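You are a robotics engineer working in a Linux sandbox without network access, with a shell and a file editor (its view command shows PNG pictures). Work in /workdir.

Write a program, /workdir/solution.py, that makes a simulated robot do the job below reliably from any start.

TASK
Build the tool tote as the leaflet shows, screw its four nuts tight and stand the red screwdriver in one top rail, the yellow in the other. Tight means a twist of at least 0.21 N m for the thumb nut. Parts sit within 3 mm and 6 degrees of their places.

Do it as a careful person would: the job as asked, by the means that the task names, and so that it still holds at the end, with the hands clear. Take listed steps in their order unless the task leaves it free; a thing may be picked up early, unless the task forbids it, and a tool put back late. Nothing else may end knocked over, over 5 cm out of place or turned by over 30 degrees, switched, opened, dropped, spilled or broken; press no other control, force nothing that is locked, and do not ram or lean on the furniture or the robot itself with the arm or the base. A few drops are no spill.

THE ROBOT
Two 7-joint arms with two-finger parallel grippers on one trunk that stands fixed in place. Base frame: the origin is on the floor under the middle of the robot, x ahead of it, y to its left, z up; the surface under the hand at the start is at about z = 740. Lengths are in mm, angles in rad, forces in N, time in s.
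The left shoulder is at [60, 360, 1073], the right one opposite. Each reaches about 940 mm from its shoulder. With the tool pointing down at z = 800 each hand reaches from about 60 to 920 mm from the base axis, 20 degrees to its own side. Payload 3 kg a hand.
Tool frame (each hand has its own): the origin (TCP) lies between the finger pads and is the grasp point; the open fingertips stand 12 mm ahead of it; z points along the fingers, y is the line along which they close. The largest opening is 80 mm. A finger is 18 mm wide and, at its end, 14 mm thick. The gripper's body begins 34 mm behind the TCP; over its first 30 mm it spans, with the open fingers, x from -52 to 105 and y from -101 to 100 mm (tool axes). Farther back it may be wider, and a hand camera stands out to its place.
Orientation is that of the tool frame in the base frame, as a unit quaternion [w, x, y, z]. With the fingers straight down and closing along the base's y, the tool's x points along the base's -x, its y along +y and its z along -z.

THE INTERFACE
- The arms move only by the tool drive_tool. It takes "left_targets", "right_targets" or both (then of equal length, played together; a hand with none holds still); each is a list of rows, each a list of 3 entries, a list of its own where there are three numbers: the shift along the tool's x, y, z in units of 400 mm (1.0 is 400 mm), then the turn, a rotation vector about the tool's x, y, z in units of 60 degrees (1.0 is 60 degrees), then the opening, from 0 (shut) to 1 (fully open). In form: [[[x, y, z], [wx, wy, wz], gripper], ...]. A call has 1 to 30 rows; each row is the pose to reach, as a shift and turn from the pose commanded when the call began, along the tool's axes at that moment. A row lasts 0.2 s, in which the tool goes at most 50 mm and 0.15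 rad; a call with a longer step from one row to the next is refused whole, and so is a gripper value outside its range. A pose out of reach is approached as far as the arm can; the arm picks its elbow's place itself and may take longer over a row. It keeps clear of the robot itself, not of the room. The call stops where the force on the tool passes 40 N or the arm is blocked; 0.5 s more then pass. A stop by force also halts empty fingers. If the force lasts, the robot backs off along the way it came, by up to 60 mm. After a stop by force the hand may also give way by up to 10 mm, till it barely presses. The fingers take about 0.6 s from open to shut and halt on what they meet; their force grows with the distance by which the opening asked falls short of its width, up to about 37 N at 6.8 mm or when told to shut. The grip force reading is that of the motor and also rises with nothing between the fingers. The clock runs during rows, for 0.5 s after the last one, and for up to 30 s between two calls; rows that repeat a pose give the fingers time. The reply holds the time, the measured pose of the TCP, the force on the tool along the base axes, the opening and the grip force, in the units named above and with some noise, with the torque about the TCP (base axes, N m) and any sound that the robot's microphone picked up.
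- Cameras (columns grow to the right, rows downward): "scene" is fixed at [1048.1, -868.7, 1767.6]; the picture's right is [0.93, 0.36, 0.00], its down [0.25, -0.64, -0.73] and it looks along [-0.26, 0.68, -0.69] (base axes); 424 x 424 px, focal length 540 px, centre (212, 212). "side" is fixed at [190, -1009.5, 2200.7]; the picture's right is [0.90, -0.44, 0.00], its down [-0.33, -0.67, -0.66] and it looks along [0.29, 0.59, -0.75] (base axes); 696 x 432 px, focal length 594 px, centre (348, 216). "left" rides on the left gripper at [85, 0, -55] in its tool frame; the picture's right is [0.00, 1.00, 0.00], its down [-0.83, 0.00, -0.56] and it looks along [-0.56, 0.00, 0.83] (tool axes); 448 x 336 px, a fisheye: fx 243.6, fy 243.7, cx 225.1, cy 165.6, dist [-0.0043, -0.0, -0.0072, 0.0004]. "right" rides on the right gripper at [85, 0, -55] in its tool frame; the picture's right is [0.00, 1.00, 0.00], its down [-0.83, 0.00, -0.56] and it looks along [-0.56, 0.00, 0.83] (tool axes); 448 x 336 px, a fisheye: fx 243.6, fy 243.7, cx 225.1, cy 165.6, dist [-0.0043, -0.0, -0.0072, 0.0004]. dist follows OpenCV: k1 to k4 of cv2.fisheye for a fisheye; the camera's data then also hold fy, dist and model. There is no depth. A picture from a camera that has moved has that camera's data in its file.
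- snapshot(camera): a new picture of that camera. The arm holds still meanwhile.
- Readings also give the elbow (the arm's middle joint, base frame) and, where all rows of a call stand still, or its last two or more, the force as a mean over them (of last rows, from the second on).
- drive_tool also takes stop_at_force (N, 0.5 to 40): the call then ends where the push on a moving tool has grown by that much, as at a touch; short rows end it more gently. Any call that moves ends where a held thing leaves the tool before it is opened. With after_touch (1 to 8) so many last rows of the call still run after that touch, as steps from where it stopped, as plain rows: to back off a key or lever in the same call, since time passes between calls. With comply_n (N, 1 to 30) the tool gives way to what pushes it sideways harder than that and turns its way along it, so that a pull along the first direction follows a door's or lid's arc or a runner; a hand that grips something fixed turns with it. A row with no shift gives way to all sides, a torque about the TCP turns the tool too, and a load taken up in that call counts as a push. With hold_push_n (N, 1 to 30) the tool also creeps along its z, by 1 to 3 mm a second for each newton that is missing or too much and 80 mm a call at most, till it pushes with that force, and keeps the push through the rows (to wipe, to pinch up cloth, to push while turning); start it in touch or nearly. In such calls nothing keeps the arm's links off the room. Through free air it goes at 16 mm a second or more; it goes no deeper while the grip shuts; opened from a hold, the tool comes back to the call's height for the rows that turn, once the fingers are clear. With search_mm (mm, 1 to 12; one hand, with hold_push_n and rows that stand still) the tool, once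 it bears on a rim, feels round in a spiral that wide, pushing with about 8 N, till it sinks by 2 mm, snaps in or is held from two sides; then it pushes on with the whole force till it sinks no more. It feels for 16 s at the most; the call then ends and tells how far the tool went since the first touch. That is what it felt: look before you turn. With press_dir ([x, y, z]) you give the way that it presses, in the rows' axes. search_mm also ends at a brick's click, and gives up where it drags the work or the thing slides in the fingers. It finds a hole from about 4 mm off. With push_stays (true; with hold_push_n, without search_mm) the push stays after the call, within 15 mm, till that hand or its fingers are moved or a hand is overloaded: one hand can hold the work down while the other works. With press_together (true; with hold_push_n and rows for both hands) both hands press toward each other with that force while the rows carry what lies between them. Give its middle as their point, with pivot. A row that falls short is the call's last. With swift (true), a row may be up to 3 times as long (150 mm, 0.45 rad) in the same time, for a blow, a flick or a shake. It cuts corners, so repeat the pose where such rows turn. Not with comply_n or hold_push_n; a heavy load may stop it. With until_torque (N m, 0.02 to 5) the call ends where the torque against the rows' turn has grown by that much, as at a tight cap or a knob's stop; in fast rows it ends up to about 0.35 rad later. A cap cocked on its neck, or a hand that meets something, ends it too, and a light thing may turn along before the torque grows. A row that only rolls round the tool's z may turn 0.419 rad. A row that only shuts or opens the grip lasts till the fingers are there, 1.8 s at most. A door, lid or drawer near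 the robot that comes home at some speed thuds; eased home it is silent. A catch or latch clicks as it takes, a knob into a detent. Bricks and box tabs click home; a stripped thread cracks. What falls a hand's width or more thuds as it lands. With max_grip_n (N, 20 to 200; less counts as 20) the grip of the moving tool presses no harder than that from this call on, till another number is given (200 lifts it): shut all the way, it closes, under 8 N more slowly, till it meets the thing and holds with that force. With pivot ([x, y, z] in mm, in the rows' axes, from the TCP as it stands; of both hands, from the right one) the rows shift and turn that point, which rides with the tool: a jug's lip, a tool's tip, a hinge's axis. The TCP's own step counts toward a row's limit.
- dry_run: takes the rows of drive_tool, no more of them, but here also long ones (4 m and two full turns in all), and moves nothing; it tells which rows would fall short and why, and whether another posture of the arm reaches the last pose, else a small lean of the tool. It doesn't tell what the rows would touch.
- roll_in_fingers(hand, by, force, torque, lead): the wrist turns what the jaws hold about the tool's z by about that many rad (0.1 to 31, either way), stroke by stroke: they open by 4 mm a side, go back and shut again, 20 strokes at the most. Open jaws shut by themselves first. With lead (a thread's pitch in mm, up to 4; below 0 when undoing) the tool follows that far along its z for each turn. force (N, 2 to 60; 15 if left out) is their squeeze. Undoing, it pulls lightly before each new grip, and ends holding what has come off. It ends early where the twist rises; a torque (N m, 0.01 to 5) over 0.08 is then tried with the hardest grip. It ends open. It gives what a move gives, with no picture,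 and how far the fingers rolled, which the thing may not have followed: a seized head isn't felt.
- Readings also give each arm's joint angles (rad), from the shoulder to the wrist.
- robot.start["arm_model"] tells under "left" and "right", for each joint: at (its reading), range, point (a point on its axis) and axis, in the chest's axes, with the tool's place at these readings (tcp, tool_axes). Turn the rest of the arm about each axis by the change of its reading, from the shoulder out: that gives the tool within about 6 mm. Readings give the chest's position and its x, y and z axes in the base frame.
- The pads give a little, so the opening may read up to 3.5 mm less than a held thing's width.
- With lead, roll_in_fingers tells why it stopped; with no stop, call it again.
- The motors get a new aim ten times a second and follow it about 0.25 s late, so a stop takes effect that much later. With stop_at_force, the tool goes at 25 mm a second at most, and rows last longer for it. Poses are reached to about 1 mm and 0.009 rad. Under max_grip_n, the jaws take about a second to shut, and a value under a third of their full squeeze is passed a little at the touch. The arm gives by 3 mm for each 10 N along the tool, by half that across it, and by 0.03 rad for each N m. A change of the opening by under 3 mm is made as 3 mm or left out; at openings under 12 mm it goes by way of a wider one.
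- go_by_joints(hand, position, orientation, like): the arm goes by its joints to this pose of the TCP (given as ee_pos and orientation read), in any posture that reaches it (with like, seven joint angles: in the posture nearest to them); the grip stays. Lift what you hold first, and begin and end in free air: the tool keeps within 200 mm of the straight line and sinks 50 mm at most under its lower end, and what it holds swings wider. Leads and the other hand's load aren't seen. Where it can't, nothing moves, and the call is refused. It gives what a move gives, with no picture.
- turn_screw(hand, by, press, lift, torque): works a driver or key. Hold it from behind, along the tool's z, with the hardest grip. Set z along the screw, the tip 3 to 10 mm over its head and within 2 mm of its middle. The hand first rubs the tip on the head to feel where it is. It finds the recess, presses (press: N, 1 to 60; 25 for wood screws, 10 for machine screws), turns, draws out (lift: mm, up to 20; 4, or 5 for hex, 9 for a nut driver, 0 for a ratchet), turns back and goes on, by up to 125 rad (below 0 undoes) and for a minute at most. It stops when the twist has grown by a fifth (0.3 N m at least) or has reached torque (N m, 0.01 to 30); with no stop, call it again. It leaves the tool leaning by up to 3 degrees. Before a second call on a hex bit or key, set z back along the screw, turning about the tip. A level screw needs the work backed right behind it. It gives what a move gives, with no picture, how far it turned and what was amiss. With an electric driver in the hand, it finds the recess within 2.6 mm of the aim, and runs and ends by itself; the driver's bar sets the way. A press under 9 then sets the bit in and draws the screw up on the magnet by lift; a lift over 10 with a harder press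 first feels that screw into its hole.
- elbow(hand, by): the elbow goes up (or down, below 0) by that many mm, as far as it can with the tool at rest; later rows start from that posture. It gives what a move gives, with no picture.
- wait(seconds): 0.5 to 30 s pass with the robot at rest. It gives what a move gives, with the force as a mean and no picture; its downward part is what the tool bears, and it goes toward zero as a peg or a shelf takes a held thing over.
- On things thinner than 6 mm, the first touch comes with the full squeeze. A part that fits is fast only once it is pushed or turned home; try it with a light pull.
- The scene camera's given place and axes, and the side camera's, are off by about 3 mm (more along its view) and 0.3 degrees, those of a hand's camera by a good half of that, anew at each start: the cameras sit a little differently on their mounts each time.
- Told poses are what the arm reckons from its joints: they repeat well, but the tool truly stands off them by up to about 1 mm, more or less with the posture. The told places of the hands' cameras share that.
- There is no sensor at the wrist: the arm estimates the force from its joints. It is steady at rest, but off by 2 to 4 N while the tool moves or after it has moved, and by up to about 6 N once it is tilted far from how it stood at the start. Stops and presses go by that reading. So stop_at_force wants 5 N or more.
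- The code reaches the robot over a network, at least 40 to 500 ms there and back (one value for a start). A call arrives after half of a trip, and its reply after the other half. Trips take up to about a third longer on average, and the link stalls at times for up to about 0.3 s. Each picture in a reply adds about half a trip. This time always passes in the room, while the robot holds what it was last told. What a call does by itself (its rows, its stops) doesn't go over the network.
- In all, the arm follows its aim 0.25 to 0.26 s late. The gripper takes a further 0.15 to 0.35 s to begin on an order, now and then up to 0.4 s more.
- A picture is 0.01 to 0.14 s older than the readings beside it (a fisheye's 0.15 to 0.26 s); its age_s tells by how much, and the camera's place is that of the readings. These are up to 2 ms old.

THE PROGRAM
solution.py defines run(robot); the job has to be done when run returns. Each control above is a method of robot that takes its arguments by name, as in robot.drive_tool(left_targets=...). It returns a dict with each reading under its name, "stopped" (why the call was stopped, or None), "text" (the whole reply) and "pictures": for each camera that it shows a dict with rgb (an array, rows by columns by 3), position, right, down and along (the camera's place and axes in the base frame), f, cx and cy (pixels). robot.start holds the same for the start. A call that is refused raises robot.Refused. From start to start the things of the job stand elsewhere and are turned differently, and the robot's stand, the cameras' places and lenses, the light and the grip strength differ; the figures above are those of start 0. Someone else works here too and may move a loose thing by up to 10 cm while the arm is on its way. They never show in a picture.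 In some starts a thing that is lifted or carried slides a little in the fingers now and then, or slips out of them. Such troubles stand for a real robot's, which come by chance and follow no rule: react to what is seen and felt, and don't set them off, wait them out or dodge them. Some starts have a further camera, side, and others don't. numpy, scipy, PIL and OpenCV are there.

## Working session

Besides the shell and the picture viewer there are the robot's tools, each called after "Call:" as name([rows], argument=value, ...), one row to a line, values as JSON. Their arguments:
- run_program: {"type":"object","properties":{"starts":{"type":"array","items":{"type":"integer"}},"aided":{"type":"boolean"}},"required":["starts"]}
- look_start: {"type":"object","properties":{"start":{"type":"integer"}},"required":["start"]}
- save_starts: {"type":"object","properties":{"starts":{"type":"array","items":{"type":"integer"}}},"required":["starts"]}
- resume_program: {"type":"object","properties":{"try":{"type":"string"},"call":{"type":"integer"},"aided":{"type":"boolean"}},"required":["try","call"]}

Start 0 reads:
time_s: 0.0
left_ee_pos: [579.2, 351.6, 1126.8]
left_orientation: [0.0, 0.001, 1.0, 0.0]
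left_wrist_force: [0.0, 0.0, 0.0]
left_torque: [0.0, 0.0, 0.0]
left_gripper_width: 79.9
left_grip_force: 0.0
left_joint angles: [0.023, -0.12, -0.005, 2.063, -0.002, 1.199, 0.016]
left_elbow: [103.9, 359.0, 1397.1]
right_ee_pos: [555.7, -222.5, 1052.7]
right_orientation: [0.0, 0.0, 1.0, 0.0]
right_wrist_force: [0.0, 0.0, 0.0]
right_torque: [0.0, 0.0, 0.0]
right_gripper_width: 79.9
right_grip_force: 0.1
right_joint angles: [0.18, -0.079, 0.089, 2.211, 0.009, 1.009, 0.265]
right_elbow: [115.0, -343.1, 1394.0]
chest position: [-0.0, -0.1, 1072.8]
chest axes: [[1.0, 0.0, 0.0], [0.0, 1.0, 0.0], [0.0, 0.0, 1.0]]
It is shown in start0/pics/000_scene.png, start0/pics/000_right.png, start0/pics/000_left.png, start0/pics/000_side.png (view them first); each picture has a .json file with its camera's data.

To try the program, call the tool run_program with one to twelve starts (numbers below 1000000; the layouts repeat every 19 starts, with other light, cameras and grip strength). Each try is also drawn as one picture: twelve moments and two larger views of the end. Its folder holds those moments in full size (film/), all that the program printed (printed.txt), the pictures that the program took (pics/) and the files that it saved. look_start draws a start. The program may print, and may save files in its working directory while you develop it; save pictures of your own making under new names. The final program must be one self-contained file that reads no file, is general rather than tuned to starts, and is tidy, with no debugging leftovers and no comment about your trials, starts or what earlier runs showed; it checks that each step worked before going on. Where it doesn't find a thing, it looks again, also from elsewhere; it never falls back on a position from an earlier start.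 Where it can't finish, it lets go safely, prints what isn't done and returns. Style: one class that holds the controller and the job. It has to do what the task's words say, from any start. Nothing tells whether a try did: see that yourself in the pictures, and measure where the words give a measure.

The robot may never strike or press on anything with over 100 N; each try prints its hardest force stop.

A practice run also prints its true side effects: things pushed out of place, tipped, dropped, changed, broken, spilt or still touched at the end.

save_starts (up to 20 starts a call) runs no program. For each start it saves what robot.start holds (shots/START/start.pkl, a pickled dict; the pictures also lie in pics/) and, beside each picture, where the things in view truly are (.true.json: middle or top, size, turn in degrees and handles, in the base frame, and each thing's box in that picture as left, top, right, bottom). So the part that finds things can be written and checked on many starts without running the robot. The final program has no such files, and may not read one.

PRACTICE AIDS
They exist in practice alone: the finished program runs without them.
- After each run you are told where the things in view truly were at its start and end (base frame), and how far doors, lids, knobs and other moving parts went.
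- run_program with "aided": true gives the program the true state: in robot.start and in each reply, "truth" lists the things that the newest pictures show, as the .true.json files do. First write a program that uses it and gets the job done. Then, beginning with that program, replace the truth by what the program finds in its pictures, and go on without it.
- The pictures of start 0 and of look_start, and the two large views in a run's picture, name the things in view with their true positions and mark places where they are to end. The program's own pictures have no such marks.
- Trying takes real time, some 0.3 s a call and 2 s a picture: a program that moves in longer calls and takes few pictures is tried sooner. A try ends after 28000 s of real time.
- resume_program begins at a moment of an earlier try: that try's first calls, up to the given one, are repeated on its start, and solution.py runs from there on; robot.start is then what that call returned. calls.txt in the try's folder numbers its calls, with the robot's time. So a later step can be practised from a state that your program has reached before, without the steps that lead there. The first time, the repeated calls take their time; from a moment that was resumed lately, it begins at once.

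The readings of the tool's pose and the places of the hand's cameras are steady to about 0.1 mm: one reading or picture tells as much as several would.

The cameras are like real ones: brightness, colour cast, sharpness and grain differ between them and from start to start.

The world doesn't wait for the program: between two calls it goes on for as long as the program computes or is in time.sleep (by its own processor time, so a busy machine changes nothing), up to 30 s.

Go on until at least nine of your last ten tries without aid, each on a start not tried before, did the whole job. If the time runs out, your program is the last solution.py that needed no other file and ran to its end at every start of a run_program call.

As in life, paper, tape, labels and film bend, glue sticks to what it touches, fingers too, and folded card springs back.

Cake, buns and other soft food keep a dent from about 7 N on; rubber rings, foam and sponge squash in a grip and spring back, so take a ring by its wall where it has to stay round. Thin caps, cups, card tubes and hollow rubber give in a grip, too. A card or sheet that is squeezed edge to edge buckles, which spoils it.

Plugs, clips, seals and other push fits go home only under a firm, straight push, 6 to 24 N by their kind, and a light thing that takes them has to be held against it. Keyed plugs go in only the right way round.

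```bash
cd /workdir && ls -laR . | head -60 && cat start0/pics/*.json && nproc && free -g && python3 -c "import cv2, scipy, numpy; print(cv2.__version__, scipy.__version__, numpy.__version__)"
```

```text
.:
total 16
drwxr-xr-x  4 agent agent 4096 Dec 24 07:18 .
drwxr-xr-x 22 root  root  4096 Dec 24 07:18 ..
drwxr-xr-x  2 agent agent 4096 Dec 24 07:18 pics
drwxr-xr-x  3 agent agent 4096 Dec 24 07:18 start0

./pics:
total 8
drwxr-xr-x 2 agent agent 4096 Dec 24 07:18 .
drwxr-xr-x 4 agent agent 4096 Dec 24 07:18 ..

./start0:
total 12
drwxr-xr-x 3 agent agent 4096 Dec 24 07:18 .
drwxr-xr-x 4 agent agent 4096 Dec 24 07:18 ..
drwxr-xr-x 2 agent agent 4096 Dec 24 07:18 pics

./start0/pics:
total 1280
drwxr-xr-x 2 agent agent   4096 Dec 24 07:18 .
drwxr-xr-x 3 agent agent   4096 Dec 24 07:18 ..
-rw-r--r-- 1 agent agent    267 Jan  1  1970 000_left.json
-rw-r--r-- 1 agent agent 239110 Jan  1  1970 000_left.png
-rw-r--r-- 1 agent agent    270 Jan  1  1970 000_right.json
-rw-r--r-- 1 agent agent 255863 Jan  1  1970 000_right.png
-rw-r--r-- 1 agent agent    195 Jan  1  1970 000_scene.json
-rw-r--r-- 1 agent agent 310565 Jan  1  1970 000_scene.png
-rw-r--r-- 1 agent agent    195 Jan  1  1970 000_side.json
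-rw-r--r-- 1 agent agent 471786 Jan  1  1970 000_side.png
{"position": [493.1, 352.9, 1182.0], "right": [0.0003, 1.0, -0.0004], "down": [0.8273, -0.0, 0.5618], "along": [0.5618, -0.0006, -0.8273], "f": 243.6, "cx": 225.1, "cy": 165.6, "fy": 243.7, "dist": [-0.0043, -0.0, -0.0072, 0.0004], "model": "fisheye", "age_s": 0.209}{"position": [470.6, -222.5, 1107.8], "right": [0.0001, 1.0, -0.0008], "down": [0.8272, 0.0003, 0.5618], "along": [0.5618, -0.0007, -0.8272], "f": 243.6, "cx": 225.1, "cy": 165.6, "fy": 243.7, "dist": [-0.0043, -0.0, -0.0072, 0.0004], "model": "fisheye", "age_s": 0.195}{"position": [1048.1, -868.7, 1767.6], "right": [0.933, 0.3599, 0.0], "down": [0.2478, -0.6424, -0.7252], "along": [-0.261, 0.6766, -0.6886], "f": 540.1, "cx": 212.0, "cy": 212.0, "age_s": 0.076}{"position": [190.0, -1009.5, 2200.7], "right": [0.898, -0.44, 0.0], "down": [-0.3301, -0.6738, -0.6611], "along": [0.2909, 0.5937, -0.7503], "f": 593.5, "cx": 348.0, "cy": 216.0, "age_s": 0.073}2
               total        used        free      shared  buff/cache   available
Mem:               3           0           3           0           0           3
Swap:              0           0           0
4.12.0 1.16.1 2.3.5
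```

View /workdir/start0/pics/000_scene.png

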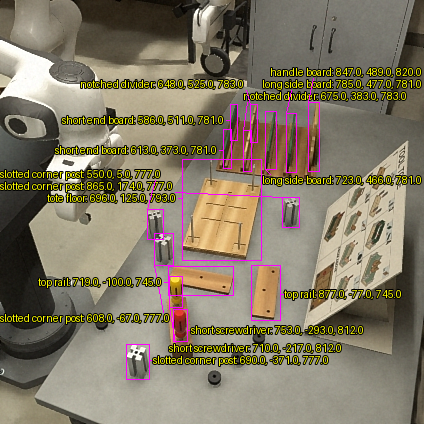

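View /workdir/start0/pics/000_right.png

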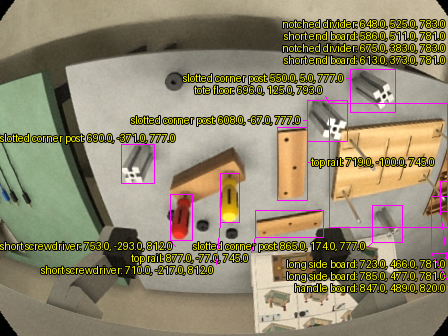

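View /workdir/start0/pics/000_left.png

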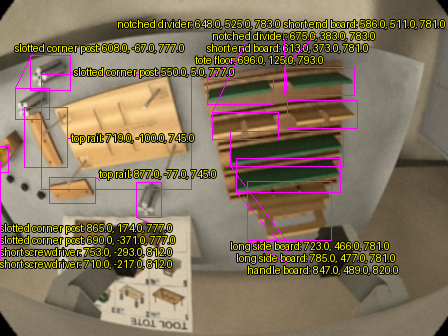

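View /workdir/start0/pics/000_side.png

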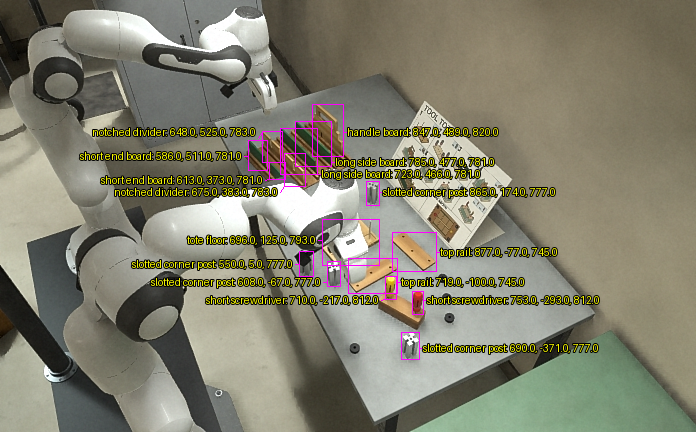

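Call:
save_starts(starts=[0,1,2,3,4,5,6,7,8,9,10,11,12,13,14,15,16,17,18])

```text
shots/0: start.pkl, pics/000_scene.true.json, pics/000_right.true.json, pics/000_left.true.json, pics/000_side.true.json
shots/1: start.pkl, pics/000_scene.true.json, pics/000_right.true.json, pics/000_left.true.json, pics/000_side.true.json
shots/2: start.pkl, pics/000_scene.true.json, pics/000_right.true.json, pics/000_left.true.json, pics/000_side.true.json
shots/3: start.pkl, pics/000_scene.true.json, pics/000_right.true.json, pics/000_left.true.json, pics/000_side.true.json
shots/4: start.pkl, pics/000_scene.true.json, pics/000_right.true.json, pics/000_left.true.json, pics/000_side.true.json
shots/5: start.pkl, pics/000_scene.true.json, pics/000_right.true.json, pics/000_left.true.json, pics/000_side.true.json
shots/6: start.pkl, pics/000_scene.true.json, pics/000_right.true.json, pics/000_left.true.json, pics/000_side.true.json
shots/7: start.pkl, pics/000_scene.true.json, pics/000_right.true.json, pics/000_left.true.json, pics/000_side.true.json
shots/8: start.pkl, pics/000_scene.true.json, pics/000_right.true.json, pics/000_left.true.json, pics/000_side.true.json
shots/9: start.pkl, pics/000_scene.true.json, pics/000_right.true.json, pics/000_left.true.json, pics/000_side.true.json
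shots/10: start.pkl, pics/000_scene.true.json, pics/000_right.true.json, pics/000_left.true.json, pics/000_side.true.json
shots/11: start.pkl, pics/000_scene.true.json, pics/000_right.true.json, pics/000_left.true.json, pics/000_side.true.json
shots/12: start.pkl, pics/000_scene.true.json, pics/000_right.true.json, pics/000_left.true.json, pics/000_side.true.json
shots/13: start.pkl, pics/000_scene.true.json, pics/000_right.true.json, pics/000_left.true.json, pics/000_side.true.json
shots/14: start.pkl, pics/000_scene.true.json, pics/000_right.true.json, pics/000_left.true.json, pics/000_side.true.json
shots/15: start.pkl, pics/000_scene.true.json, pics/000_right.true.json, pics/000_left.true.json, pics/000_side.true.json
shots/16: start.pkl, pics/000_scene.true.json, pics/000_right.true.json, pics/000_left.true.json, pics/000_side.true.json
shots/17: start.pkl, pics/000_scene.true.json, pics/000_right.true.json, pics/000_left.true.json, pics/000_side.true.json
shots/18: start.pkl, pics/000_scene.true.json, pics/000_right.true.json, pics/000_left.true.json, pics/000_side.true.json
```

```bash
cd /workdir && ls -R shots/0 && for f in shots/0/pics/*.true.json; do echo $f; cat $f; echo; done; python3 -c "
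import pickle
d=pickle.load(open('shots/0/start.pkl','rb'))
for k,v in d.items():
    if k=='pictures':
        for c,p in v.items(): print(c,{a:(b if a!='rgb' else b.shape) for a,b in p.items()})
    else: print(k,':',v)
"
```

```text
shots/0:
pics
start.pkl

shots/0/pics:
000_left.json
000_left.png
000_left.true.json
000_right.json
000_right.png
000_right.true.json
000_scene.json
000_scene.png
000_scene.true.json
000_side.json
000_side.png
000_side.true.json
shots/0/pics/000_left.true.json
{"time_s": 0.0, "things": [{"name": "tote floor", "centre": [696.0, 125.0, 793.0], "size": [274.0, 164.0, 107.0], "yaw": -81.0, "tilt": 0, "foot_top_z": [740.0, 847.0], "box": [41, 74, 191, 189]}, {"name": "slotted corner post", "centre": [865.0, 174.0, 777.0], "size": [30.0, 30.0, 74.0], "yaw": -139.0, "tilt": 0, "foot_top_z": [740.0, 814.0], "box": [136, 182, 161, 217]}, {"name": "slotted corner post", "centre": [608.0, -67.0, 777.0], "size": [30.0, 30.0, 74.0], "yaw": 81.0, "tilt": 0, "foot_top_z": [740.0, 814.0], "box": [15, 88, 49, 119]}, {"name": "slotted corner post", "centre": [690.0, -371.0, 777.0], "size": [30.0, 30.0, 74.0], "yaw": 4.0, "tilt": 0, "foot_top_z": [740.0, 814.0], "box": [-31, 131, -8, 154]}, {"name": "slotted corner post", "centre": [550.0, 5.0, 777.0], "size": [30.0, 30.0, 74.0], "yaw": -50.0, "tilt": 0, "foot_top_z": [740.0, 814.0], "box": [30, 55, 70, 90]}, {"name": "long side board", "centre": [723.0, 466.0, 781.0], "size": [214.0, 6.0, 70.0], "yaw": -79.0, "tilt": 0, "foot_top_z": [746.0, 816.0], "box": [230, 131, 343, 166]}, {"name": "short end board", "centre": [613.0, 373.0, 781.0], "size": [104.0, 6.0, 70.0], "yaw": -79.0, "tilt": 0, "foot_top_z": [746.0, 816.0], "box": [207, 79, 273, 104]}, {"name": "notched divider", "centre": [675.0, 383.0, 783.0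], "size": [111.0, 6.0, 74.0], "yaw": -79.0, "tilt": 0, "foot_top_z": [746.0, 819.0], "box": [212, 112, 278, 139]}, {"name": "long side board", "centre": [785.0, 477.0, 781.0], "size": [214.0, 6.0, 70.0], "yaw": -79.0, "tilt": 0, "foot_top_z": [746.0, 816.0], "box": [236, 158, 340, 192]}, {"name": "short end board", "centre": [586.0, 511.0, 781.0], "size": [104.0, 6.0, 70.0], "yaw": -79.0, "tilt": 0, "foot_top_z": [746.0, 816.0], "box": [284, 67, 354, 95]}, {"name": "notched divider", "centre": [648.0, 525.0, 783.0], "size": [111.0, 6.0, 74.0], "yaw": -79.0, "tilt": 0, "foot_top_z": [746.0, 819.0], "box": [287, 100, 357, 128]}, {"name": "handle board", "centre": [847.0, 489.0, 820.0], "size": [180.0, 9.0, 148.0], "yaw": -79.0, "tilt": 0, "foot_top_z": [746.0, 894.0], "box": [247, 181, 331, 240]}, {"name": "top rail", "centre": [719.0, -100.0, 745.0], "size": [52.0, 150.0, 10.0], "yaw": -82.0, "tilt": 0, "foot_top_z": [740.0, 750.0], "box": [24, 107, 67, 167]}, {"name": "short screwdriver", "centre": [753.0, -293.0, 812.0], "size": [27.0, 27.0, 134.0], "yaw": -61.0, "tilt": 1, "foot_top_z": [745.0, 879.0], "box": [-22, 162, 0, 185]}, {"name": "top rail", "centre": [877.0, -77.0, 745.0], "size": [52.0, 150.0, 10.0], "yaw": 11.0, "tilt": 0, "foot_top_z": [740.0, 750.0], "box": [49, 177, 95, 203]}, {"name": "short screwdriver", "centre": [710.0, -217.0, 812.0], "size": [27.0, 27.0, 134.0], "yaw": -61.0, "tilt": 1, "foot_top_z": [745.0, 879.0], "box": [-16, 146, 8, 172]}]}
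shots/0/pics/000_right.true.json
{"time_s": 0.0, "things": [{"name": "tote floor", "centre": [696.0, 125.0, 793.0], "size": [274.0, 164.0, 107.0], "yaw": -81.0, "tilt": 0, "foot_top_z": [740.0, 847.0], "box": [329, 103, 462, 227]}, {"name": "slotted corner post", "centre": [865.0, 174.0, 777.0], "size": [30.0, 30.0, 74.0], "yaw": -139.0, "tilt": 0, "foot_top_z": [740.0, 814.0], "box": [372, 205, 402, 242]}, {"name": "slotted corner post", "centre": [608.0, -67.0, 777.0], "size": [30.0, 30.0, 74.0], "yaw": 81.0, "tilt": 0, "foot_top_z": [740.0, 814.0], "box": [307, 100, 347, 141]}, {"name": "slotted corner post", "centre": [690.0, -371.0, 777.0], "size": [30.0, 30.0, 74.0], "yaw": 4.0, "tilt": 0, "foot_top_z": [740.0, 814.0], "box": [121, 144, 154, 183]}, {"name": "slotted corner post", "centre": [550.0, 5.0, 777.0], "size": [30.0, 30.0, 74.0], "yaw": -50.0, "tilt": 0, "foot_top_z": [740.0, 814.0], "box": [350, 69, 395, 112]}, {"name": "long side board", "centre": [723.0, 466.0, 781.0], "size": [214.0, 6.0, 70.0], "yaw": -79.0, "tilt": 0, "foot_top_z": [746.0, 816.0], "box": [447, 164, 496, 193]}, {"name": "short end board", "centre": [613.0, 373.0, 781.0], "size": [104.0, 6.0, 70.0], "yaw": -79.0, "tilt": 0, "foot_top_z": [746.0, 816.0], "box": [454, 126, 492, 151]}, {"name": "notched divider", "centre": [675.0, 383.0, 783.0], "size": [111.0, 6.0, 74.0], "yaw": -79.0, "tilt": 0, "foot_top_z": [746.0, 819.0], "box": [447, 150, 486, 174]}, {"name": "long side board", "centre": [785.0, 477.0, 781.0], "size": [214.0, 6.0, 70.0], "yaw": -79.0, "tilt": 0, "foot_top_z": [746.0, 816.0], "box": [440, 181, 489, 211]}, {"name": "short end board", "centre": [586.0, 511.0, 781.0], "size": [104.0, 6.0, 70.0], "yaw": -79.0, "tilt": 0, "foot_top_z": [746.0, 816.0], "box": [482, 125, 495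, 141]}, {"name": "notched divider", "centre": [648.0, 525.0, 783.0], "size": [111.0, 6.0, 74.0], "yaw": -79.0, "tilt": 0, "foot_top_z": [746.0, 819.0], "box": [477, 143, 496, 164]}, {"name": "handle board", "centre": [847.0, 489.0, 820.0], "size": [180.0, 9.0, 148.0], "yaw": -79.0, "tilt": 0, "foot_top_z": [746.0, 894.0], "box": [431, 196, 490, 253]}, {"name": "top rail", "centre": [719.0, -100.0, 745.0], "size": [52.0, 150.0, 10.0], "yaw": -82.0, "tilt": 0, "foot_top_z": [740.0, 750.0], "box": [277, 127, 307, 200]}, {"name": "short screwdriver", "centre": [753.0, -293.0, 812.0], "size": [27.0, 27.0, 134.0], "yaw": -61.0, "tilt": 1, "foot_top_z": [745.0, 879.0], "box": [170, 194, 192, 240]}, {"name": "top rail", "centre": [877.0, -77.0, 745.0], "size": [52.0, 150.0, 10.0], "yaw": 11.0, "tilt": 0, "foot_top_z": [740.0, 750.0], "box": [255, 210, 323, 237]}, {"name": "short screwdriver", "centre": [710.0, -217.0, 812.0], "size": [27.0, 27.0, 134.0], "yaw": -61.0, "tilt": 1, "foot_top_z": [745.0, 879.0], "box": [220, 173, 239, 222]}]}
shots/0/pics/000_scene.true.json
{"time_s": 0.0, "things": [{"name": "tote floor", "centre": [696.0, 125.0, 793.0], "size": [274.0, 164.0, 107.0], "yaw": -81.0, "tilt": 0, "foot_top_z": [740.0, 847.0], "box": [182, 159, 261, 260]}, {"name": "slotted corner post", "centre": [865.0, 174.0, 777.0], "size": [30.0, 30.0, 74.0], "yaw": -139.0, "tilt": 0, "foot_top_z": [740.0, 814.0], "box": [282, 197, 299, 227]}, {"name": "slotted corner post", "centre": [608.0, -67.0, 777.0], "size": [30.0, 30.0, 74.0], "yaw": 81.0, "tilt": 0, "foot_top_z": [740.0, 814.0], "box": [154, 233, 173, 265]}, {"name": "slotted corner post", "centre": [690.0, -371.0, 777.0], "size": [30.0, 30.0, 74.0], "yaw": 4.0, "tilt": 0, "foot_top_z": [740.0, 814.0], "box": [126, 344,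 149, 379]}, {"name": "slotted corner post", "centre": [550.0, 5.0, 777.0], "size": [30.0, 30.0, 74.0], "yaw": -50.0, "tilt": 0, "foot_top_z": [740.0, 814.0], "box": [147, 209, 163, 239]}, {"name": "long side board", "centre": [723.0, 466.0, 781.0], "size": [214.0, 6.0, 70.0], "yaw": -79.0, "tilt": 0, "foot_top_z": [746.0, 816.0], "box": [265, 111, 276, 169]}, {"name": "short end board", "centre": [613.0, 373.0, 781.0], "size": [104.0, 6.0, 70.0], "yaw": -79.0, "tilt": 0, "foot_top_z": [746.0, 816.0], "box": [223, 129, 231, 168]}, {"name": "notched divider", "centre": [675.0, 383.0, 783.0], "size": [111.0, 6.0, 74.0], "yaw": -79.0, "tilt": 0, "foot_top_z": [746.0, 819.0], "box": [243, 130, 251, 171]}, {"name": "long side board", "centre": [785.0, 477.0, 781.0], "size": [214.0, 6.0, 70.0], "yaw": -79.0, "tilt": 0, "foot_top_z": [746.0, 816.0], "box": [286, 113, 296, 172]}, {"name": "short end board", "centre": [586.0, 511.0, 781.0], "size": [104.0, 6.0, 70.0], "yaw": -79.0, "tilt": 0, "foot_top_z": [746.0, 816.0], "box": [230, 104, 237, 140]}, {"name": "notched divider", "centre": [648.0, 525.0, 783.0], "size": [111.0, 6.0, 74.0], "yaw": -79.0, "tilt": 0, "foot_top_z": [746.0, 819.0], "box": [250, 104, 257, 142]}, {"name": "handle board", "centre": [847.0, 489.0, 820.0], "size": [180.0, 9.0, 148.0], "yaw": -79.0, "tilt": 0, "foot_top_z": [746.0, 894.0], "box": [308, 102, 319, 171]}, {"name": "top rail", "centre": [719.0, -100.0, 745.0], "size": [52.0, 150.0, 10.0], "yaw": -82.0, "tilt": 0, "foot_top_z": [740.0, 750.0], "box": [168, 266, 233, 295]}, {"name": "short screwdriver", "centre": [753.0, -293.0, 812.0], "size": [27.0, 27.0, 134.0], "yaw": -61.0, "tilt": 1, "foot_top_z": [745.0, 879.0], "box": [173, 309, 187, 341]}, {"name": "top rail", "centre": [877.0, -77.0, 745.0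], "size": [52.0, 150.0, 10.0], "yaw": 11.0, "tilt": 0, "foot_top_z": [740.0, 750.0], "box": [251, 265, 280, 320]}, {"name": "short screwdriver", "centre": [710.0, -217.0, 812.0], "size": [27.0, 27.0, 134.0], "yaw": -61.0, "tilt": 1, "foot_top_z": [745.0, 879.0], "box": [169, 276, 182, 307]}]}
shots/0/pics/000_side.true.json
{"time_s": 0.0, "things": [{"name": "tote floor", "centre": [696.0, 125.0, 793.0], "size": [274.0, 164.0, 107.0], "yaw": -81.0, "tilt": 0, "foot_top_z": [740.0, 847.0], "box": [322, 219, 379, 265]}, {"name": "slotted corner post", "centre": [865.0, 174.0, 777.0], "size": [30.0, 30.0, 74.0], "yaw": -139.0, "tilt": 0, "foot_top_z": [740.0, 814.0], "box": [366, 181, 379, 205]}, {"name": "slotted corner post", "centre": [608.0, -67.0, 777.0], "size": [30.0, 30.0, 74.0], "yaw": 81.0, "tilt": 0, "foot_top_z": [740.0, 814.0], "box": [327, 261, 340, 286]}, {"name": "slotted corner post", "centre": [690.0, -371.0, 777.0], "size": [30.0, 30.0, 74.0], "yaw": 4.0, "tilt": 0, "foot_top_z": [740.0, 814.0], "box": [401, 332, 419, 359]}, {"name": "slotted corner post", "centre": [550.0, 5.0, 777.0], "size": [30.0, 30.0, 74.0], "yaw": -50.0, "tilt": 0, "foot_top_z": [740.0, 814.0], "box": [299, 251, 313, 276]}, {"name": "long side board", "centre": [723.0, 466.0, 781.0], "size": [214.0, 6.0, 70.0], "yaw": -79.0, "tilt": 0, "foot_top_z": [746.0, 816.0], "box": [280, 128, 317, 174]}, {"name": "short end board", "centre": [613.0, 373.0, 781.0], "size": [104.0, 6.0, 70.0], "yaw": -79.0, "tilt": 0, "foot_top_z": [746.0, 816.0], "box": [269, 162, 285, 179]}, {"name": "notched divider", "centre": [675.0, 383.0, 783.0], "size": [111.0, 6.0, 74.0], "yaw": -79.0, "tilt": 0, "foot_top_z": [746.0, 819.0], "box": [284, 153, 305, 186]}, {"name": "long side board", "centre": [785.0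, 477.0, 781.0], "size": [214.0, 6.0, 70.0], "yaw": -79.0, "tilt": 0, "foot_top_z": [746.0, 816.0], "box": [295, 121, 331, 166]}, {"name": "short end board", "centre": [586.0, 511.0, 781.0], "size": [104.0, 6.0, 70.0], "yaw": -79.0, "tilt": 0, "foot_top_z": [746.0, 816.0], "box": [248, 140, 267, 170]}, {"name": "notched divider", "centre": [648.0, 525.0, 783.0], "size": [111.0, 6.0, 74.0], "yaw": -79.0, "tilt": 0, "foot_top_z": [746.0, 819.0], "box": [262, 131, 282, 162]}, {"name": "handle board", "centre": [847.0, 489.0, 820.0], "size": [180.0, 9.0, 148.0], "yaw": -79.0, "tilt": 0, "foot_top_z": [746.0, 894.0], "box": [312, 104, 343, 156]}, {"name": "top rail", "centre": [719.0, -100.0, 745.0], "size": [52.0, 150.0, 10.0], "yaw": -82.0, "tilt": 0, "foot_top_z": [740.0, 750.0], "box": [348, 258, 397, 293]}, {"name": "short screwdriver", "centre": [753.0, -293.0, 812.0], "size": [27.0, 27.0, 134.0], "yaw": -61.0, "tilt": 1, "foot_top_z": [745.0, 879.0], "box": [412, 291, 423, 314]}, {"name": "top rail", "centre": [877.0, -77.0, 745.0], "size": [52.0, 150.0, 10.0], "yaw": 11.0, "tilt": 0, "foot_top_z": [740.0, 750.0], "box": [392, 232, 436, 271]}, {"name": "short screwdriver", "centre": [710.0, -217.0, 812.0], "size": [27.0, 27.0, 134.0], "yaw": -61.0, "tilt": 1, "foot_top_z": [745.0, 879.0], "box": [385, 276, 396, 299]}]}
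stopped : None
text : time_s: 0.0
left_ee_pos: [579.2, 351.6, 1126.8]
left_orientation: [0.0, 0.001, 1.0, 0.0]
left_wrist_force: [0.0, 0.0, 0.0]
left_torque: [0.0, 0.0, 0.0]
left_gripper_width: 79.9
left_grip_force: 0.0
left_joint angles: [0.023, -0.12, -0.005, 2.063, -0.002, 1.199, 0.016]
left_elbow: [103.9, 359.0, 1397.1]
right_ee_pos: [555.7, -222.5, 1052.7]
right_orientation: [0.0, 0.0, 1.0, 0.0]
right_wrist_force: [0.0, 0.0, 0.0]
right_torque: [0.0, 0.0, 0.0]
right_gripper_width: 79.9
right_grip_force: 0.1
right_joint angles: [0.18, -0.079, 0.089, 2.211, 0.009, 1.009, 0.265]
right_elbow: [115.0, -343.1, 1394.0]
chest position: [-0.0, -0.1, 1072.8]
chest axes: [[1.0, 0.0, 0.0], [0.0, 1.0, 0.0], [0.0, 0.0, 1.0]]
time_s : 0.0
left_ee_pos : [579.2, 351.6, 1126.8]
left_orientation : [0.0, 0.001, 1.0, 0.0]
left_wrist_force : [0.0, 0.0, 0.0]
left_torque : [0.0, 0.0, 0.0]
left_gripper_width : 79.9
left_grip_force : 0.0
left_joint angles : [0.023, -0.12, -0.005, 2.063, -0.002, 1.199, 0.016]
left_elbow : [103.9, 359.0, 1397.1]
right_ee_pos : [555.7, -222.5, 1052.7]
right_orientation : [0.0, 0.0, 1.0, 0.0]
right_wrist_force : [0.0, 0.0, 0.0]
right_torque : [0.0, 0.0, 0.0]
right_gripper_width : 79.9
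right_grip_force : 0.1
right_joint angles : [0.18, -0.079, 0.089, 2.211, 0.009, 1.009, 0.265]
right_elbow : [115.0, -343.1, 1394.0]
chest position : [-0.0, -0.1, 1072.8]
chest axes : [[1.0, 0.0, 0.0], [0.0, 1.0, 0.0], [0.0, 0.0, 1.0]]
scene {'position': array([1048.1, -868.7, 1767.6]), 'right': array([0.933 , 0.3599, 0.    ]), 'down': array([ 0.2478, -0.6424, -0.7252]), 'along': array([-0.261 ,  0.6766, -0.6886]), 'f': 540.1, 'cx': 212.0, 'cy': 212.0, 'age_s': 0.076, 'rgb': (424, 424, 3)}
right {'position': array([ 470.6, -222.5, 1107.8]), 'right': array([ 1.e-04,  1.e+00, -8.e-04]), 'down': array([8.272e-01, 3.000e-04, 5.618e-01]), 'along': array([ 5.618e-01, -7.000e-04, -8.272e-01]), 'f': 243.6, 'cx': 225.1, 'cy': 165.6, 'fy': 243.7, 'dist': array([-0.0043, -0.    , -0.0072,  0.0004]), 'model': 'fisheye', 'age_s': 0.195, 'rgb': (336, 448, 3)}
left {'position': array([ 493.1,  352.9, 1182. ]), 'right': array([ 3.e-04,  1.e+00, -4.e-04]), 'down': array([ 0.8273, -0.    ,  0.5618]), 'along': array([ 5.618e-01, -6.000e-04, -8.273e-01]), 'f': 243.6, 'cx': 225.1, 'cy': 165.6, 'fy': 243.7, 'dist': array([-0.0043, -0.    , -0.0072,  0.0004]), 'model': 'fisheye', 'age_s': 0.209, 'rgb': (336, 448, 3)}
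side {'position': array([  190. , -1009.5,  2200.7]), 'right': array([ 0.898, -0.44 ,  0.   ]), 'down': array([-0.3301, -0.6738, -0.6611]), 'along': array([ 0.2909,  0.5937, -0.7503]), 'f': 593.5, 'cx': 348.0, 'cy': 216.0, 'age_s': 0.073, 'rgb': (432, 696, 3)}
arm_model : {'left': {'at': [0.02217, -0.12095, -0.00559, 2.06368, -0.00105, 1.19956, 0.01588], 'range': [[-2.86234, 2.86234], [-1.72788, 1.72788], [-2.86234, 2.86234], [0.10472, 3.03687], [-2.86234, 2.86234], [-0.57596, 3.12414], [-3.64774, 2.07694]], 'point': [[60.0, 360.0, 0.0], [60.0, 360.0, 0.0], [21.9, 360.8, 313.7], [103.8, 359.5, 323.6], [491.5, 353.0, 260.9], [491.5, 353.0, 260.9], [579.4, 351.6, 153.9]], 'axis': [[0.0, 0.0, -1.0], [0.0221, 0.9998, 0.0], [0.1206, -0.0027, -0.9927], [0.0166, 0.9999, -0.0007], [-0.9315, 0.0157, 0.3634], [0.017, 0.9999, 0.0003], [0.0008, -0.0004, 1.0]], 'slides': [False, False, False, False, False, False, False], 'tcp': [579.3, 351.6, 53.9], 'tool_axes': [[-1.0, 0.001, 0.0008], [0.001, 1.0, 0.0004], [-0.0008, 0.0004, -1.0]]}, 'right': {'at': [0.17994, -0.07837, 0.08919, 2.21063, 0.0082, 1.0095, 0.26512], 'range': [[-2.86234, 2.86234], [-1.72788, 1.72788], [-2.86234, 2.86234], [0.10472, 3.03687], [-2.86234, 2.86234], [-0.57596, 3.12414], [-3.64774, 2.07694]], 'point': [[60.0, -360.0, 0.0], [60.0, -360.0, 0.0], [35.6, -364.4, 315.0], [114.9, -342.5, 321.5], [470.8, -245.4, 186.7], [470.8, -245.4, 186.7], [555.7, -222.4, 79.7]], 'axis': [[0.0, 0.0, 1.0], [-0.179, 0.9839, 0.0], [-0.0771, -0.014, 0.9969], [-0.2657, 0.964, -0.007], [0.8169, 0.2213, -0.5327], [-0.2615, 0.9652, 0.0], [-0.0004, -0.0001, -1.0]], 'slides': [False, False, False, False, False, False, False], 'tcp': [555.7, -222.4, -20.3], 'tool_axes': [[-1.0, 0.0005, 0.0004], [0.0005, 1.0, -0.0001], [-0.0004, -0.0001, -1.0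]]}}
```

```bash
cd /workdir && mkdir -p v && cat > tl.py <<'EOF'
import json,glob,pickle,numpy as np
def truth(s):
    th={}
    for f in sorted(glob.glob(f'shots/{s}/pics/*.true.json')):
        for t in json.load(open(f))['things']:
            th[(t['name'],tuple(t['centre']))]=t
    return list(th.values())
def start(s): return pickle.load(open(f'shots/{s}/start.pkl','rb'))
EOF
python3 -c "
from tl import *
for s in range(19):
    d=start(s)
    print('---',s,list(d['pictures']),d['left_ee_pos'],d['right_ee_pos'],d['chest position'], d['pictures']['scene']['position'], d['pictures']['left']['f'])
    for t in sorted(truth(s),key=lambda t:t['name']): print('   ',t['name'],t['centre'],t['size'],t['yaw'])
" | head -120
python3 -c "
from tl import *
import cv2
d=start(0)
for c in d['pictures']:
    im=d['pictures'][c]['rgb'][:,:,::-1]
    cv2.imwrite(f'v/s0_{c}.png',cv2.resize(im,None,fx=2.5,fy=2.5,interpolation=cv2.INTER_CUBIC))
"
```

```text
--- 0 ['scene', 'right', 'left', 'side'] [579.2, 351.6, 1126.8] [555.7, -222.5, 1052.7] [-0.0, -0.1, 1072.8] [1048.1 -868.7 1767.6] 243.6
    handle board [847.0, 489.0, 820.0] [180.0, 9.0, 148.0] -79.0
    long side board [723.0, 466.0, 781.0] [214.0, 6.0, 70.0] -79.0
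    long side board [785.0, 477.0, 781.0] [214.0, 6.0, 70.0] -79.0
    notched divider [675.0, 383.0, 783.0] [111.0, 6.0, 74.0] -79.0
    notched divider [648.0, 525.0, 783.0] [111.0, 6.0, 74.0] -79.0
    short end board [613.0, 373.0, 781.0] [104.0, 6.0, 70.0] -79.0
    short end board [586.0, 511.0, 781.0] [104.0, 6.0, 70.0] -79.0
    short screwdriver [753.0, -293.0, 812.0] [27.0, 27.0, 134.0] -61.0
    short screwdriver [710.0, -217.0, 812.0] [27.0, 27.0, 134.0] -61.0
    slotted corner post [865.0, 174.0, 777.0] [30.0, 30.0, 74.0] -139.0
    slotted corner post [608.0, -67.0, 777.0] [30.0, 30.0, 74.0] 81.0
    slotted corner post [690.0, -371.0, 777.0] [30.0, 30.0, 74.0] 4.0
    slotted corner post [550.0, 5.0, 777.0] [30.0, 30.0, 74.0] -50.0
    top rail [719.0, -100.0, 745.0] [52.0, 150.0, 10.0] -82.0
    top rail [877.0, -77.0, 745.0] [52.0, 150.0, 10.0] 11.0
    tote floor [696.0, 125.0, 793.0] [274.0, 164.0, 107.0] -81.0
--- 1 ['scene', 'right', 'left', 'side'] [644.9, 215.6, 1051.5] [573.1, -253.1, 1042.6] [0.0, -0.0, 1072.9] [ 966.  -783.7 1884.6] 243.6
    handle board [846.0, 340.0, 820.0] [180.0, 9.0, 148.0] -99.0
    long side board [722.0, 360.0, 781.0] [214.0, 6.0, 70.0] -99.0
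    long side board [784.0, 350.0, 781.0] [214.0, 6.0, 70.0] -99.0
    notched divider [648.0, 299.0, 783.0] [111.0, 6.0, 74.0] -99.0
    notched divider [671.0, 441.0, 783.0] [111.0, 6.0, 74.0] -99.0
    short end board [586.0, 311.0, 781.0] [104.0, 6.0, 70.0] -99.0
    short end board [609.0, 449.0, 781.0] [104.0, 6.0, 70.0] -99.0
    short screwdriver [942.0, -349.0, 812.0] [27.0, 27.0, 134.0] -102.0
    short screwdriver [960.0, -264.0, 812.0] [27.0, 27.0, 134.0] -102.0
    slotted corner post [873.0, -6.0, 777.0] [30.0, 30.0, 74.0] -22.0
    slotted corner post [588.0, -264.0, 777.0] [30.0, 30.0, 74.0] 173.0
    slotted corner post [605.0, -75.0, 777.0] [30.0, 30.0, 74.0] 81.0
    slotted corner post [824.0, -373.0, 777.0] [30.0, 30.0, 74.0] 2.0
    top rail [757.0, -147.0, 745.0] [52.0, 150.0, 10.0] -87.0
    top rail [779.0, -276.0, 745.0] [52.0, 150.0, 10.0] -93.0
    tote floor [730.0, 50.0, 793.0] [274.0, 164.0, 107.0] -90.0
--- 2 ['scene', 'right', 'left', 'side'] [568.0, 222.5, 1109.3] [459.0, -232.7, 1033.4] [0.2, 0.2, 1073.2] [ 559.6 -676.6 1682.2] 243.6
    handle board [832.0, 417.0, 820.0] [180.0, 9.0, 148.0] -81.0
    long side board [707.0, 398.0, 781.0] [214.0, 6.0, 70.0] -81.0
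    long side board [770.0, 408.0, 781.0] [214.0, 6.0, 70.0] -81.0
    notched divider [656.0, 317.0, 783.0] [111.0, 6.0, 74.0] -81.0
    notched divider [634.0, 460.0, 783.0] [111.0, 6.0, 74.0] -81.0
    short end board [593.0, 310.0, 781.0] [104.0, 6.0, 70.0] -81.0
    short end board [572.0, 448.0, 781.0] [104.0, 6.0, 70.0] -81.0
    short screwdriver [876.0, -301.0, 812.0] [27.0, 27.0, 134.0] -91.0
    short screwdriver [878.0, -213.0, 812.0] [27.0, 27.0, 134.0] -91.0
    slotted corner post [652.0, 104.0, 777.0] [30.0, 30.0, 74.0] 80.0
    slotted corner post [610.0, 24.0, 777.0] [30.0, 30.0, 74.0] 129.0
    slotted corner post [650.0, -73.0, 777.0] [30.0, 30.0, 74.0] -15.0
    slotted corner post [638.0, -421.0, 777.0] [30.0, 30.0, 74.0] 25.0
    top rail [665.0, -166.0, 745.0] [52.0, 150.0, 10.0] 90.0
    top rail [719.0, -238.0, 745.0] [52.0, 150.0, 10.0] -91.0
    tote floor [815.0, 77.0, 793.0] [274.0, 164.0, 107.0] 96.0
--- 3 ['scene', 'right', 'left', 'side'] [521.5, 196.7, 1129.0] [554.3, -275.9, 1030.7] [0.0, -0.1, 1073.0] [ 602.6  819.6 1453.9] 243.6
    handle board [848.0, 356.0, 820.0] [180.0, 9.0, 148.0] -92.0
    long side board [722.0, 360.0, 781.0] [214.0, 6.0, 70.0] -92.0
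    long side board [785.0, 358.0, 781.0] [214.0, 6.0, 70.0] -92.0
    notched divider [657.0, 290.0, 783.0] [111.0, 6.0, 74.0] -92.0
    notched divider [661.0, 434.0, 783.0] [111.0, 6.0, 74.0] -92.0
    short end board [594.0, 294.0, 781.0] [104.0, 6.0, 70.0] -92.0
    short end board [598.0, 434.0, 781.0] [104.0, 6.0, 70.0] -92.0
    short screwdriver [882.0, -384.0, 812.0] [27.0, 27.0, 134.0] -92.0
    short screwdriver [886.0, -296.0, 812.0] [27.0, 27.0, 134.0] -92.0
    slotted corner post [552.0, -130.0, 777.0] [30.0, 30.0, 74.0] -17.0
    slotted corner post [801.0, -295.0, 777.0] [30.0, 30.0, 74.0] -92.0
    slotted corner post [884.0, -86.0, 777.0] [30.0, 30.0, 74.0] 32.0
    slotted corner post [758.0, -88.0, 777.0] [30.0, 30.0, 74.0] 106.0
    top rail [722.0, -150.0, 745.0] [52.0, 150.0, 10.0] 91.0
    top rail [746.0, -220.0, 745.0] [52.0, 150.0, 10.0] -89.0
    tote floor [720.0, 44.0, 793.0] [274.0, 164.0, 107.0] 175.0
--- 4 ['scene', 'right', 'left', 'side'] [559.6, 225.4, 1063.9] [506.4, -194.1, 1089.7] [0.1, 0.2, 1073.0] [ 528.7 -837.1 1472.4] 243.6
    handle board [861.0, 329.0, 820.0] [180.0, 9.0, 148.0] -99.0
    long side board [737.0, 348.0, 781.0] [214.0, 6.0, 70.0] -99.0
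    long side board [799.0, 338.0, 781.0] [214.0, 6.0, 70.0] -99.0
    notched divider [664.0, 287.0, 783.0] [111.0, 6.0, 74.0] -99.0
    notched divider [686.0, 429.0, 783.0] [111.0, 6.0, 74.0] -99.0
    short end board [602.0, 298.0, 781.0] [104.0, 6.0, 70.0] -99.0
    short end board [623.0, 437.0, 781.0] [104.0, 6.0, 70.0] -99.0
    short screwdriver [858.0, -337.0, 812.0] [27.0, 27.0, 134.0] -100.0
    short screwdriver [874.0, -250.0, 812.0] [27.0, 27.0, 134.0] -100.0
    slotted corner post [576.0, -373.0, 777.0] [30.0, 30.0, 74.0] -108.0
    slotted corner post [716.0, -361.0, 777.0] [30.0, 30.0, 74.0] -43.0
    slotted corner post [604.0, -237.0, 777.0] [30.0, 30.0, 74.0] 97.0
    slotted corner post [808.0, -94.0, 777.0] [30.0, 30.0, 74.0] 13.0
    top rail [555.0, -51.0, 745.0] [52.0, 150.0, 10.0] -180.0
    top rail [712.0, -220.0, 745.0] [52.0, 150.0, 10.0] -135.0
    tote floor [754.0, 63.0, 793.0] [274.0, 164.0, 107.0] 11.0
--- 5 ['scene', 'right', 'left', 'side'] [459.2, 238.5, 1082.7] [608.9, -187.4, 1085.3] [0.0, 0.1, 1073.0] [ 684.2  890.1 1475.4] 243.6
    handle board [848.0, 429.0, 820.0] [180.0, 9.0, 148.0] -88.0
    long side board [722.0, 425.0, 781.0] [214.0, 6.0, 70.0] -88.0
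    long side board [785.0, 427.0, 781.0] [214.0, 6.0, 70.0] -88.0
    notched divider [661.0, 352.0, 783.0] [111.0, 6.0, 74.0] -88.0
    notched divider [657.0, 496.0, 783.0] [111.0, 6.0, 74.0] -88.0
    short end board [597.0, 352.0, 781.0] [104.0, 6.0, 70.0] -88.0
    short end board [594.0, 492.0, 781.0] [104.0, 6.0, 70.0] -88.0
    short screwdriver [889.0, -263.0, 812.0] [27.0, 27.0, 134.0] -97.0
    short screwdriver [899.0, -176.0, 812.0] [27.0, 27.0, 134.0] -97.0
    slotted corner post [618.0, -79.0, 777.0] [30.0, 30.0, 74.0] -35.0
    slotted corner post [632.0, 31.0, 777.0] [30.0, 30.0, 74.0] 164.0
    slotted corner post [637.0, -257.0, 777.0] [30.0, 30.0, 74.0] 117.0
    slotted corner post [717.0, -250.0, 777.0] [30.0, 30.0, 74.0] -78.0
    top rail [762.0, -92.0, 745.0] [52.0, 150.0, 10.0] 89.0
    top rail [763.0, -172.0, 745.0] [52.0, 150.0, 10.0] -90.0
    tote floor [790.0, 95.0, 793.0] [274.0, 164.0, 107.0] 93.0
--- 6 ['scene', 'right', 'left', 'side'] [470.5, 236.8, 1102.5] [544.7, -118.4, 1092.6] [0.0, 0.2, 1072.9] [ 573.4 -573.7 1596.5] 243.6
    handle board [841.0, 475.0, 820.0] [180.0, 9.0, 148.0] -104.0
    long side board [719.0, 506.0, 781.0] [214.0, 6.0, 70.0] -104.0
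    long side board [780.0, 490.0, 781.0] [214.0, 6.0, 70.0] -104.0
    notched divider [640.0, 452.0, 783.0] [111.0, 6.0, 74.0] -104.0
    notched divider [676.0, 592.0, 783.0] [111.0, 6.0, 74.0] -104.0
    short end board [580.0, 470.0, 781.0] [104.0, 6.0, 70.0] -104.0
    short end board [615.0, 605.0, 781.0] [104.0, 6.0, 70.0] -104.0
    short screwdriver [865.0, -224.0, 812.0] [27.0, 27.0, 134.0] -125.0
    short screwdriver [915.0, -152.0, 812.0] [27.0, 27.0, 134.0] -125.0
    slotted corner post [603.0, -269.0, 777.0] [30.0, 30.0, 74.0] 131.0
    slotted corner post [559.0, -106.0, 777.0] [30.0, 30.0, 74.0] -33.0
    slotted corner post [598.0, 20.0, 777.0] [30.0, 30.0, 74.0] -101.0
    slotted corner post [703.0, -263.0, 777.0] [30.0, 30.0, 74.0] 159.0
    top rail [798.0, -27.0, 745.0] [52.0, 150.0, 10.0] 117.0
    top rail [686.0, -168.0, 745.0] [52.0, 150.0, 10.0] 83.0
    tote floor [669.0, 160.0, 793.0] [274.0, 164.0, 107.0] -178.0
--- 7 ['scene', 'right', 'left', 'side'] [552.1, 248.3, 1044.9] [491.3, -295.3, 1031.7] [0.0, -0.1, 1073.1] [  672.4 -1021.8  1896.5] 243.6Exception ignored on flushing sys.stdout:
BrokenPipeError: [Errno 32] Broken pipe
```

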